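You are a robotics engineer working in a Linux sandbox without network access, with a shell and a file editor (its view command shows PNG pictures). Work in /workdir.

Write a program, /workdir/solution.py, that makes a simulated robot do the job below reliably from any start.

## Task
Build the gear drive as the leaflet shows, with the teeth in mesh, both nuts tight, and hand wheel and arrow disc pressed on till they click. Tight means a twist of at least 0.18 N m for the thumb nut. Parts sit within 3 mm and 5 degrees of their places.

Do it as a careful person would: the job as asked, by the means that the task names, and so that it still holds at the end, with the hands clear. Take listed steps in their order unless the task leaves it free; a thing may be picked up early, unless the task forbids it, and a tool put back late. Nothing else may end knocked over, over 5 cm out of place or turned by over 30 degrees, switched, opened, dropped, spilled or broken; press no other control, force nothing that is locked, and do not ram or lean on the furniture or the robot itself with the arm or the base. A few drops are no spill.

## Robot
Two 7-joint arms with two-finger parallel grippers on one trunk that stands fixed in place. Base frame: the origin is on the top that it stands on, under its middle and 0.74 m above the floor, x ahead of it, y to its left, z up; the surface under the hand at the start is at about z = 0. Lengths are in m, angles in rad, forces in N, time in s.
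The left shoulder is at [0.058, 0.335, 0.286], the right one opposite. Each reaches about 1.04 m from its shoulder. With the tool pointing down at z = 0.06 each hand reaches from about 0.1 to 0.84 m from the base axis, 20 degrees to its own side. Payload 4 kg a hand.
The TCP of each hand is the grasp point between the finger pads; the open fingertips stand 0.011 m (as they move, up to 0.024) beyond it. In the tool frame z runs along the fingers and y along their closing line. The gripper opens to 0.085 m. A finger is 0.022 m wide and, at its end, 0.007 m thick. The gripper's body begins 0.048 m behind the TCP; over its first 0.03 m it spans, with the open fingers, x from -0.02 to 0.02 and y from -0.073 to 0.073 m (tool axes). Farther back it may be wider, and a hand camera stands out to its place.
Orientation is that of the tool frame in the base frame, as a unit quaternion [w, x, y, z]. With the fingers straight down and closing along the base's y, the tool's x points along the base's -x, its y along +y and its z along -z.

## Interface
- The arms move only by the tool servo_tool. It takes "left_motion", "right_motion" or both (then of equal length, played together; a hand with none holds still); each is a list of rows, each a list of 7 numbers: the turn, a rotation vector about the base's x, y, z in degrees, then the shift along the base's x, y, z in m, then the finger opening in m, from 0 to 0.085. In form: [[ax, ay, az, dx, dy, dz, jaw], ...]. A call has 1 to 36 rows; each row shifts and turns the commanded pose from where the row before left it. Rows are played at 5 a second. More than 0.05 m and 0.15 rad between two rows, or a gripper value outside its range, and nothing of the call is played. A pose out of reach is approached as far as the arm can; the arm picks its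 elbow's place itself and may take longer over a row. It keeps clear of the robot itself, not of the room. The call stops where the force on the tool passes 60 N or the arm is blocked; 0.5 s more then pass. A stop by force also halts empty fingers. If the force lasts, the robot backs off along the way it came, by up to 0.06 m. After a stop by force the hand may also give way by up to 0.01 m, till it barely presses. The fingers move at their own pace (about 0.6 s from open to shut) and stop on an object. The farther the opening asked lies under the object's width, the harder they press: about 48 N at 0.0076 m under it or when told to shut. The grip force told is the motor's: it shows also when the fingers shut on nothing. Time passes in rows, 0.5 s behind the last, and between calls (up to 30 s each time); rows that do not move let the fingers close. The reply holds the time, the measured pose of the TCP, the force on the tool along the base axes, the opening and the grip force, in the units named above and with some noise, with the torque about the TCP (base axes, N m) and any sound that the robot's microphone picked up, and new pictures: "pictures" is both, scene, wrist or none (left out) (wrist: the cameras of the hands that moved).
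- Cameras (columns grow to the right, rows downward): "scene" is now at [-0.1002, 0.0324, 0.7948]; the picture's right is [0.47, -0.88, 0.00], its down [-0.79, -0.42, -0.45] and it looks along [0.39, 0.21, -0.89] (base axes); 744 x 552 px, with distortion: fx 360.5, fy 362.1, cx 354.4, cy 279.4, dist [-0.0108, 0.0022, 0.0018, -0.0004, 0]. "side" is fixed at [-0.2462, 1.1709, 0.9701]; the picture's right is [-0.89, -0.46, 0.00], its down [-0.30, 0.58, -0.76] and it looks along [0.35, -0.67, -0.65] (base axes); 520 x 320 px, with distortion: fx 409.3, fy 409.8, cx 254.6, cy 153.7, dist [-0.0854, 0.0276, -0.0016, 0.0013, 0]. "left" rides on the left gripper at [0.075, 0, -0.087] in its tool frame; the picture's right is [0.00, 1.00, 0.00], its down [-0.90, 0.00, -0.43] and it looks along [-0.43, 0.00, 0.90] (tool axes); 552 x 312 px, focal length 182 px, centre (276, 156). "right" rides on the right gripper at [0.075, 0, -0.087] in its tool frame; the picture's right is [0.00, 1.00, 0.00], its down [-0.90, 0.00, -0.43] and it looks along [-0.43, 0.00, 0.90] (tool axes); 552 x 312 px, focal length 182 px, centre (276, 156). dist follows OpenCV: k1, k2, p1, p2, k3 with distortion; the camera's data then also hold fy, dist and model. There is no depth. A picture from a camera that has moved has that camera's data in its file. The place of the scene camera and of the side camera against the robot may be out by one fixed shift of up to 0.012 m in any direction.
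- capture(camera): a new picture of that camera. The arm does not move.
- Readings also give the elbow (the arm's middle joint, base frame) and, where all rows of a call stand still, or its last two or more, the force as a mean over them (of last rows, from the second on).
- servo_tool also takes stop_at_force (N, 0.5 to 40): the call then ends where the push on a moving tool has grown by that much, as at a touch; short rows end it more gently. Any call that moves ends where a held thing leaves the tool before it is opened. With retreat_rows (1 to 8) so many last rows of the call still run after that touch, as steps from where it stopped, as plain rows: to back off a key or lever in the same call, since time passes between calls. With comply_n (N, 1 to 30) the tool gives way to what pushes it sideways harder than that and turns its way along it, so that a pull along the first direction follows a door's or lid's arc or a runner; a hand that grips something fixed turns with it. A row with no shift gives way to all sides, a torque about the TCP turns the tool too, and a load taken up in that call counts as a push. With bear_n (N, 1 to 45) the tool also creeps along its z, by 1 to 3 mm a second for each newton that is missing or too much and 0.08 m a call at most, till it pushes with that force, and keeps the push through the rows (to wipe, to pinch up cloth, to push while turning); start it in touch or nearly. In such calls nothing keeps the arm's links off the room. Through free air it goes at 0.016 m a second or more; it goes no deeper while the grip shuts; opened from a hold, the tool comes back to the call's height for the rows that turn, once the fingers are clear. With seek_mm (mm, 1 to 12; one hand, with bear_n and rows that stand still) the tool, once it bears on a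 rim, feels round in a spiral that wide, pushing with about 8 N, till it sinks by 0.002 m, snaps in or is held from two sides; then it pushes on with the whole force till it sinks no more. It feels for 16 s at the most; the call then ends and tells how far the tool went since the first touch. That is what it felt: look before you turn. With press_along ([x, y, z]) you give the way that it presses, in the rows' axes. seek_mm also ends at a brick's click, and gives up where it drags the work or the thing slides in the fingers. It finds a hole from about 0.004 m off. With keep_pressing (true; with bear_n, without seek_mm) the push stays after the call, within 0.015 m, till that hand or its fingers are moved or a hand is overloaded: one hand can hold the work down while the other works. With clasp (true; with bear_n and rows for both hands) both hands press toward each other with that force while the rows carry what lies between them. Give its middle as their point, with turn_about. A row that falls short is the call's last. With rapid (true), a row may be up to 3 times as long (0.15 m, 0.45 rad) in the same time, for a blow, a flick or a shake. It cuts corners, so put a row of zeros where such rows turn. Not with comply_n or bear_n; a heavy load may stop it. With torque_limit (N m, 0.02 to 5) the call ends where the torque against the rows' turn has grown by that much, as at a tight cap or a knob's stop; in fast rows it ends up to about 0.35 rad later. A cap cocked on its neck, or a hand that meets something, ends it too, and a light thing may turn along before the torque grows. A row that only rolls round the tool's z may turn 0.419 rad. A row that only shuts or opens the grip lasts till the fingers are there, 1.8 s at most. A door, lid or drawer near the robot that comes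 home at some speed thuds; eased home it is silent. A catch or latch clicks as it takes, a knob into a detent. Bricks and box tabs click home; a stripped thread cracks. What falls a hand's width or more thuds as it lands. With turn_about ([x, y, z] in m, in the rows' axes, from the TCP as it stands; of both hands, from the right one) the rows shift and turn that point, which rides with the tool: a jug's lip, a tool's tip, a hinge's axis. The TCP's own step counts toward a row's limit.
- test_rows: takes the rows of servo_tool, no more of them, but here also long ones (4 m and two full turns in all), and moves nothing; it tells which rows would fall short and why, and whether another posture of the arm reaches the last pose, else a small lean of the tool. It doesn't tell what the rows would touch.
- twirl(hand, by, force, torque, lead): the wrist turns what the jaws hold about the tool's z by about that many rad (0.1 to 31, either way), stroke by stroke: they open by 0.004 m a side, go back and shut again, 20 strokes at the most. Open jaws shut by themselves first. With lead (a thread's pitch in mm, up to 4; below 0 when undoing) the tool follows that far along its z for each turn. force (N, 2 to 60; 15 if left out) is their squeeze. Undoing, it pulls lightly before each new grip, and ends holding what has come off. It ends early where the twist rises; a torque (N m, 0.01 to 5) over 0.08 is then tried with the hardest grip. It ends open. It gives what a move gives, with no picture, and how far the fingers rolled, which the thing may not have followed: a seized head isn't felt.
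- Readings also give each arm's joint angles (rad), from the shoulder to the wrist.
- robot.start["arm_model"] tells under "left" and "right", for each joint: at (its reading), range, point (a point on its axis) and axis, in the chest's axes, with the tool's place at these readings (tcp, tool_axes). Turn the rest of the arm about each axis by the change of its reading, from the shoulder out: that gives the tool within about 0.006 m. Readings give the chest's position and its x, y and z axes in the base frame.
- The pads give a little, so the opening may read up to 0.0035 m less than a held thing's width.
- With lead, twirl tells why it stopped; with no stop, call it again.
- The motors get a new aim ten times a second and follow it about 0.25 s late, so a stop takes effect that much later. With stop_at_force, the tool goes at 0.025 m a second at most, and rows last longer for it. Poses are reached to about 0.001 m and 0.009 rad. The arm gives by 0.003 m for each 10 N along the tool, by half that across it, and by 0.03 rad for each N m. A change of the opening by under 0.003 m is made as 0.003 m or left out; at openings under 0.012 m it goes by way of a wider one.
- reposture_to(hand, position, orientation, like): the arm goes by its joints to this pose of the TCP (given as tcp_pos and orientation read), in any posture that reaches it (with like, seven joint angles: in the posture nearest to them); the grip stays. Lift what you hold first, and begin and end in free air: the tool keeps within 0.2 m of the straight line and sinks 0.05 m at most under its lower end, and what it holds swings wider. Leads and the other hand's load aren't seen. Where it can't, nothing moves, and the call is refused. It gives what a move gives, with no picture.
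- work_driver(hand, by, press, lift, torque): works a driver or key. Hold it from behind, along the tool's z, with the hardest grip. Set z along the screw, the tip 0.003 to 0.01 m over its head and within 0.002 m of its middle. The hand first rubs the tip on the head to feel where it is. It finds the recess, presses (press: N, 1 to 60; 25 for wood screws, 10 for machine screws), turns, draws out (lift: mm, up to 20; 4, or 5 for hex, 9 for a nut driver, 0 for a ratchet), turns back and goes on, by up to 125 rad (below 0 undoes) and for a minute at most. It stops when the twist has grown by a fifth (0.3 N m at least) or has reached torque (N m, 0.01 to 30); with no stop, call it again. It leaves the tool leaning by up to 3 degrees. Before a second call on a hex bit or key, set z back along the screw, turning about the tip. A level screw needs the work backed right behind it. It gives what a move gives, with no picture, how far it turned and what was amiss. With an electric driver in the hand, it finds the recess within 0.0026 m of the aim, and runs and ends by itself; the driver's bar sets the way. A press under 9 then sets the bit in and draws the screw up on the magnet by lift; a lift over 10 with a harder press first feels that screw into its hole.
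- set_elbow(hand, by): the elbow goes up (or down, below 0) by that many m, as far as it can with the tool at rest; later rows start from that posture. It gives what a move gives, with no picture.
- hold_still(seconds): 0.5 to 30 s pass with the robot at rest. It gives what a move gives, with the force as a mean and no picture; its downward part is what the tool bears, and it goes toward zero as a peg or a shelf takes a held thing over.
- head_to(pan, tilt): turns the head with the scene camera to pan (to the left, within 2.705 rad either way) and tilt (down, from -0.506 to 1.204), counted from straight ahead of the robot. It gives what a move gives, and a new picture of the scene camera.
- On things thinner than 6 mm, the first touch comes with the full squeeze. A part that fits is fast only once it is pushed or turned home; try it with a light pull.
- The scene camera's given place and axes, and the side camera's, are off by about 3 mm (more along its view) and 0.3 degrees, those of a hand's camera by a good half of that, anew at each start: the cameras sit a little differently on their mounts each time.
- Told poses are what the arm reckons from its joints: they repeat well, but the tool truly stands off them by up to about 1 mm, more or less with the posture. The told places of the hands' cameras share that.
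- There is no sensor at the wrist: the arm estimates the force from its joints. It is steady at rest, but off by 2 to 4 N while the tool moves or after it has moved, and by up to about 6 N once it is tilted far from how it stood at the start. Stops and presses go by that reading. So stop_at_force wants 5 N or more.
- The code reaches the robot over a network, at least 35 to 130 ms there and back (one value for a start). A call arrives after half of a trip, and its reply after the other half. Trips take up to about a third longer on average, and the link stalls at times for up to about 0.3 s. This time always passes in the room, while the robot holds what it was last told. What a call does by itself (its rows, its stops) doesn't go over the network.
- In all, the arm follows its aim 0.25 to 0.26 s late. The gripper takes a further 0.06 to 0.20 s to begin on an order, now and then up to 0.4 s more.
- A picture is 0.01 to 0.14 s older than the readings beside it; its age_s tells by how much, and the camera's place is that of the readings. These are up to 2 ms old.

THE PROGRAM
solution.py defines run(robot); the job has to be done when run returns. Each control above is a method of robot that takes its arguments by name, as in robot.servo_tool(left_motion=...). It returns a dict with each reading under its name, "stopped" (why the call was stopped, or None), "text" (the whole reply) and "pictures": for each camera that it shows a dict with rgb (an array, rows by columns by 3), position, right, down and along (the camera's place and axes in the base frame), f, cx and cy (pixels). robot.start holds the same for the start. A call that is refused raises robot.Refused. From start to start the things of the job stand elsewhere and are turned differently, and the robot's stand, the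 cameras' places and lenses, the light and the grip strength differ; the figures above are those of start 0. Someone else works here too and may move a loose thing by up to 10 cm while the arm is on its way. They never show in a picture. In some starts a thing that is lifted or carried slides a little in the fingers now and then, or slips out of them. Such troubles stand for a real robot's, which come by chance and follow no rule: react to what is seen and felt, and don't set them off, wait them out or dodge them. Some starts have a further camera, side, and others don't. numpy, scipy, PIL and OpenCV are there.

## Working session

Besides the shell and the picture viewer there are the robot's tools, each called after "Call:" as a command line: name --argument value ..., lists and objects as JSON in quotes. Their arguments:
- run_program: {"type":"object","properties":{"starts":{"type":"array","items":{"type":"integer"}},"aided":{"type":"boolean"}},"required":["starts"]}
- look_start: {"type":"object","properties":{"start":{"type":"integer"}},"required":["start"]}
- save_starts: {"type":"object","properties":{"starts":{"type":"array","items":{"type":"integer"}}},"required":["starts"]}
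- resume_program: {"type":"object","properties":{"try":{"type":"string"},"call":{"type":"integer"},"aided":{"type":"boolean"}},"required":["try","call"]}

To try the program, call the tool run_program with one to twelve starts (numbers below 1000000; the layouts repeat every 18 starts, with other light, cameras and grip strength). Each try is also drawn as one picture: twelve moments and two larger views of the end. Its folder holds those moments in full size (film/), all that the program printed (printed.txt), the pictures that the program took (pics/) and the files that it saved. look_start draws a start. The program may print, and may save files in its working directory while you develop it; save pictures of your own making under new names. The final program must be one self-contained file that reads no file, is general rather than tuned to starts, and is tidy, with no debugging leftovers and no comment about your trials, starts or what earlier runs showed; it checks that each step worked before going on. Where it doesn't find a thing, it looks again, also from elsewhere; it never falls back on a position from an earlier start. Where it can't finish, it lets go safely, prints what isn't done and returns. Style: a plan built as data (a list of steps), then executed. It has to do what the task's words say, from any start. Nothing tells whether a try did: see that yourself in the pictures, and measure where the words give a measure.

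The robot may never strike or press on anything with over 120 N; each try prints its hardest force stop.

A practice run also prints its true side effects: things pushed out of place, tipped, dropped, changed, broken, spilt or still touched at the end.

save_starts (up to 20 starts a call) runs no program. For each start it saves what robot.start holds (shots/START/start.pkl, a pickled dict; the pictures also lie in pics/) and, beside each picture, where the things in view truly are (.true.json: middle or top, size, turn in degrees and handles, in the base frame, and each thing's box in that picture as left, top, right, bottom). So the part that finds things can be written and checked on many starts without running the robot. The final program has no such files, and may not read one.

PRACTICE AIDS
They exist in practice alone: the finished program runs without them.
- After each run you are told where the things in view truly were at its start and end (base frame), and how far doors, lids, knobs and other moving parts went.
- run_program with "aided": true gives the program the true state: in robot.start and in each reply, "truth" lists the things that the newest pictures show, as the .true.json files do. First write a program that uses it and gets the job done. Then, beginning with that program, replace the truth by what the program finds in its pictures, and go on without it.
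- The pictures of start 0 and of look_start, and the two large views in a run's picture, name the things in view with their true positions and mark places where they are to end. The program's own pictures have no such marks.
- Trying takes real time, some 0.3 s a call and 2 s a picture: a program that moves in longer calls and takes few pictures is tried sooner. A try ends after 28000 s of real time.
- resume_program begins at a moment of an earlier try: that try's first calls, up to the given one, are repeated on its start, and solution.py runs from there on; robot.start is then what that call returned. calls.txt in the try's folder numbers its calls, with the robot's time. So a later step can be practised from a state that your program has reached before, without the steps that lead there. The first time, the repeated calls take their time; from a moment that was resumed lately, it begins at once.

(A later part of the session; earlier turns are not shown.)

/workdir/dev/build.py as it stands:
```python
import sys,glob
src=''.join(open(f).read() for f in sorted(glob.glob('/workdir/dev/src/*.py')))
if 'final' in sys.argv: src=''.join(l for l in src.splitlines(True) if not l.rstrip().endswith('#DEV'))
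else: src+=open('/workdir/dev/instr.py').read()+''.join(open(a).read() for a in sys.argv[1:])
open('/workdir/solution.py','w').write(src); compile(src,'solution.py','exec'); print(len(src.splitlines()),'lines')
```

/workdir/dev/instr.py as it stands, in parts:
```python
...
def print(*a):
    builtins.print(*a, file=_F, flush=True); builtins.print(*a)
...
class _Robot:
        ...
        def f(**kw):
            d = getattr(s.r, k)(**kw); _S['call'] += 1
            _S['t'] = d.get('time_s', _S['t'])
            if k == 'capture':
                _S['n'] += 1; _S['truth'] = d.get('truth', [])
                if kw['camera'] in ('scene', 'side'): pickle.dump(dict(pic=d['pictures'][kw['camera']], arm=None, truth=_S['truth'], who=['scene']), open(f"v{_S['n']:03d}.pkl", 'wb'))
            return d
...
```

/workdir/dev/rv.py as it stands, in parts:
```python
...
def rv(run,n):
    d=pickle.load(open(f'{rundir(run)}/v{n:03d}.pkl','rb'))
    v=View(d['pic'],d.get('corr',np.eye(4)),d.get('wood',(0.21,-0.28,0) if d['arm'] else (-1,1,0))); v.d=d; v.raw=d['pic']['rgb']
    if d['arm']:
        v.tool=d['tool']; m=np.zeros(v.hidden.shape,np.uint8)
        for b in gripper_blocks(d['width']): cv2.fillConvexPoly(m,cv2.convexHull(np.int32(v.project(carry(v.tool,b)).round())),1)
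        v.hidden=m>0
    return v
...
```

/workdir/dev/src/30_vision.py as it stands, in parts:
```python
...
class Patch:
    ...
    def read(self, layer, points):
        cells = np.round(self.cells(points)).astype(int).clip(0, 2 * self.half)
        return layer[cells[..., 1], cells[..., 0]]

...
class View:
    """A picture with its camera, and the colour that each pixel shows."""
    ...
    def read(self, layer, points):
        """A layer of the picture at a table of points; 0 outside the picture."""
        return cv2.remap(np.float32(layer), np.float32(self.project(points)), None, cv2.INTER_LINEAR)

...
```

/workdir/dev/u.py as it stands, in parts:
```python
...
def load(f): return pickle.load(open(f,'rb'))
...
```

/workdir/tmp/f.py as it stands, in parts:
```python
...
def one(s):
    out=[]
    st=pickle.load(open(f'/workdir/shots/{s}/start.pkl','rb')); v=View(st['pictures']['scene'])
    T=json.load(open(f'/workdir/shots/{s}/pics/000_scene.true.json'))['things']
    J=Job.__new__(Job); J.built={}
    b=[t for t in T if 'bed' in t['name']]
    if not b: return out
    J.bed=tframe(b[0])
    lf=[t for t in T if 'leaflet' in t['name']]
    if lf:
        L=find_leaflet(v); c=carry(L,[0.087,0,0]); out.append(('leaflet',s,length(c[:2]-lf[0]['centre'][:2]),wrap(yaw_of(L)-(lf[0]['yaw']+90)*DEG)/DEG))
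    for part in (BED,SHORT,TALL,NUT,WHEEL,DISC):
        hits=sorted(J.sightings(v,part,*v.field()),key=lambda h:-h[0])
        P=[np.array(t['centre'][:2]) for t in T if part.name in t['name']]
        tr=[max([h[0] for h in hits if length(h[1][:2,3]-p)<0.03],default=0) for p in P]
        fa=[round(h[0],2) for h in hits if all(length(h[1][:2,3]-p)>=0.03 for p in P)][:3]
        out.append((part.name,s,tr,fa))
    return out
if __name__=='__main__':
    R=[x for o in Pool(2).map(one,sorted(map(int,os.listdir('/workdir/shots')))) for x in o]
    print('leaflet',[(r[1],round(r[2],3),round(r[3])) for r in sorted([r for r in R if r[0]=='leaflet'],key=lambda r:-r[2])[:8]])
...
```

```bash
cd /workdir && cat > tmp/w1.py <<'E'
exec(open('dev/rv.py').read())
import os,json
R=[]
for s in sorted(map(int,os.listdir('shots'))):
    st=pickle.load(open(f'shots/{s}/start.pkl','rb'))
    for cam in st['pictures']:
        v=View(st['pictures'][cam]); g=np.float32(st['pictures'][cam]['rgb']).mean(2)
        w=cv2.erode(np.uint8(v.colours['wood']),np.ones((7,7)))>0
        noise=np.median(np.abs(g-cv2.GaussianBlur(g,(0,0),1))[w]) if w.any() else -1
        gr=lambda a:np.hypot(*np.gradient(a))
        sharp=np.percentile(gr(g),99.7)/np.percentile(gr(cv2.GaussianBlur(g,(0,0),3)),99.2)
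        R.append((s,cam,*v.wood,v.colours['wood'].mean(),noise,sharp))
for cam in ('scene','left','right','side'):
    A=np.array([(r[0],*r[2:]) for r in R if r[1]==cam])
    print(cam,len(A)); print(np.percentile(A[:,1:],[0,1,5,50,95,99,100],axis=0))
    print([(int(A[A[:,k].argmin(),0]),int(A[A[:,k].argmax(),0])) for k in range(1,7)])
E
python tmp/w1.py; sed -i 's/J.built={}/J.built={}; J.upset=False/' tmp/f.py; time python tmp/f.py
```

```text
scene 178
[[-0.14 -0.39  4.29  0.19  0.64  3.62]
 [ 0.14 -0.37  4.51  0.19  0.67  3.73]
 [ 0.15 -0.34  4.57  0.2   0.73  3.87]
 [ 0.22 -0.28  4.75  0.27  1.02  4.62]
 [ 0.27 -0.2   4.94  0.35  1.41  5.5 ]
 [ 0.29 -0.17  5.    0.36  1.49  5.63]
 [ 0.35 -0.09  5.02  0.38  1.52  6.13]]
[(45, 4), (189, 45), (232, 250), (139, 205), (133, 222), (224, 103)]
left 178
[[ 0.1  -0.38  4.5   0.24  0.52  3.18]
 [ 0.13 -0.36  4.51  0.25  0.57  3.22]
 [ 0.15 -0.34  4.56  0.27  0.66  3.52]
 [ 0.21 -0.28  4.81  0.32  0.98  4.99]
 [ 0.26 -0.21  5.    0.42  1.45  6.39]
 [ 0.29 -0.19  5.06  0.44  1.55  6.87]
 [ 0.31 -0.18  5.14  0.45  1.64  7.31]]
[(130, 162), (117, 127), (151, 258), (245, 160), (158, 7), (158, 202)]
right 178
[[ 0.12 -0.38  4.54  0.28  0.49  3.08]
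 [ 0.12 -0.36  4.75  0.29  0.53  3.15]
 [ 0.14 -0.34  4.78  0.31  0.63  3.3 ]
 [ 0.2  -0.28  4.99  0.38  1.02  4.73]
 [ 0.26 -0.21  5.19  0.43  1.47  6.1 ]
 [ 0.27 -0.18  5.27  0.44  1.65  7.01]
 [ 0.28 -0.16  5.33  0.44  1.89  7.62]]
[(252, 170), (170, 214), (209, 121), (161, 254), (11, 215), (184, 114)]
side 178
[[ 0.04 -0.4   4.38  0.2   0.69  3.82]
 [ 0.08 -0.35  4.52  0.22  0.71  3.84]
 [ 0.14 -0.33  4.63  0.24  0.82  4.04]
 [ 0.21 -0.28  4.86  0.32  1.15  4.85]
 [ 0.25 -0.2   5.05  0.41  1.55  6.02]
 [ 0.27 -0.17  5.14  0.44  1.71  6.18]
 [ 0.34 -0.14  5.17  0.46  1.8   6.38]]
[(214, 172), (172, 214), (173, 244), (215, 144), (11, 244), (235, 181)]
Still running in the background as job /tmp/bash_jobs.1000/36d2fce49c3b (pid 10199).
```

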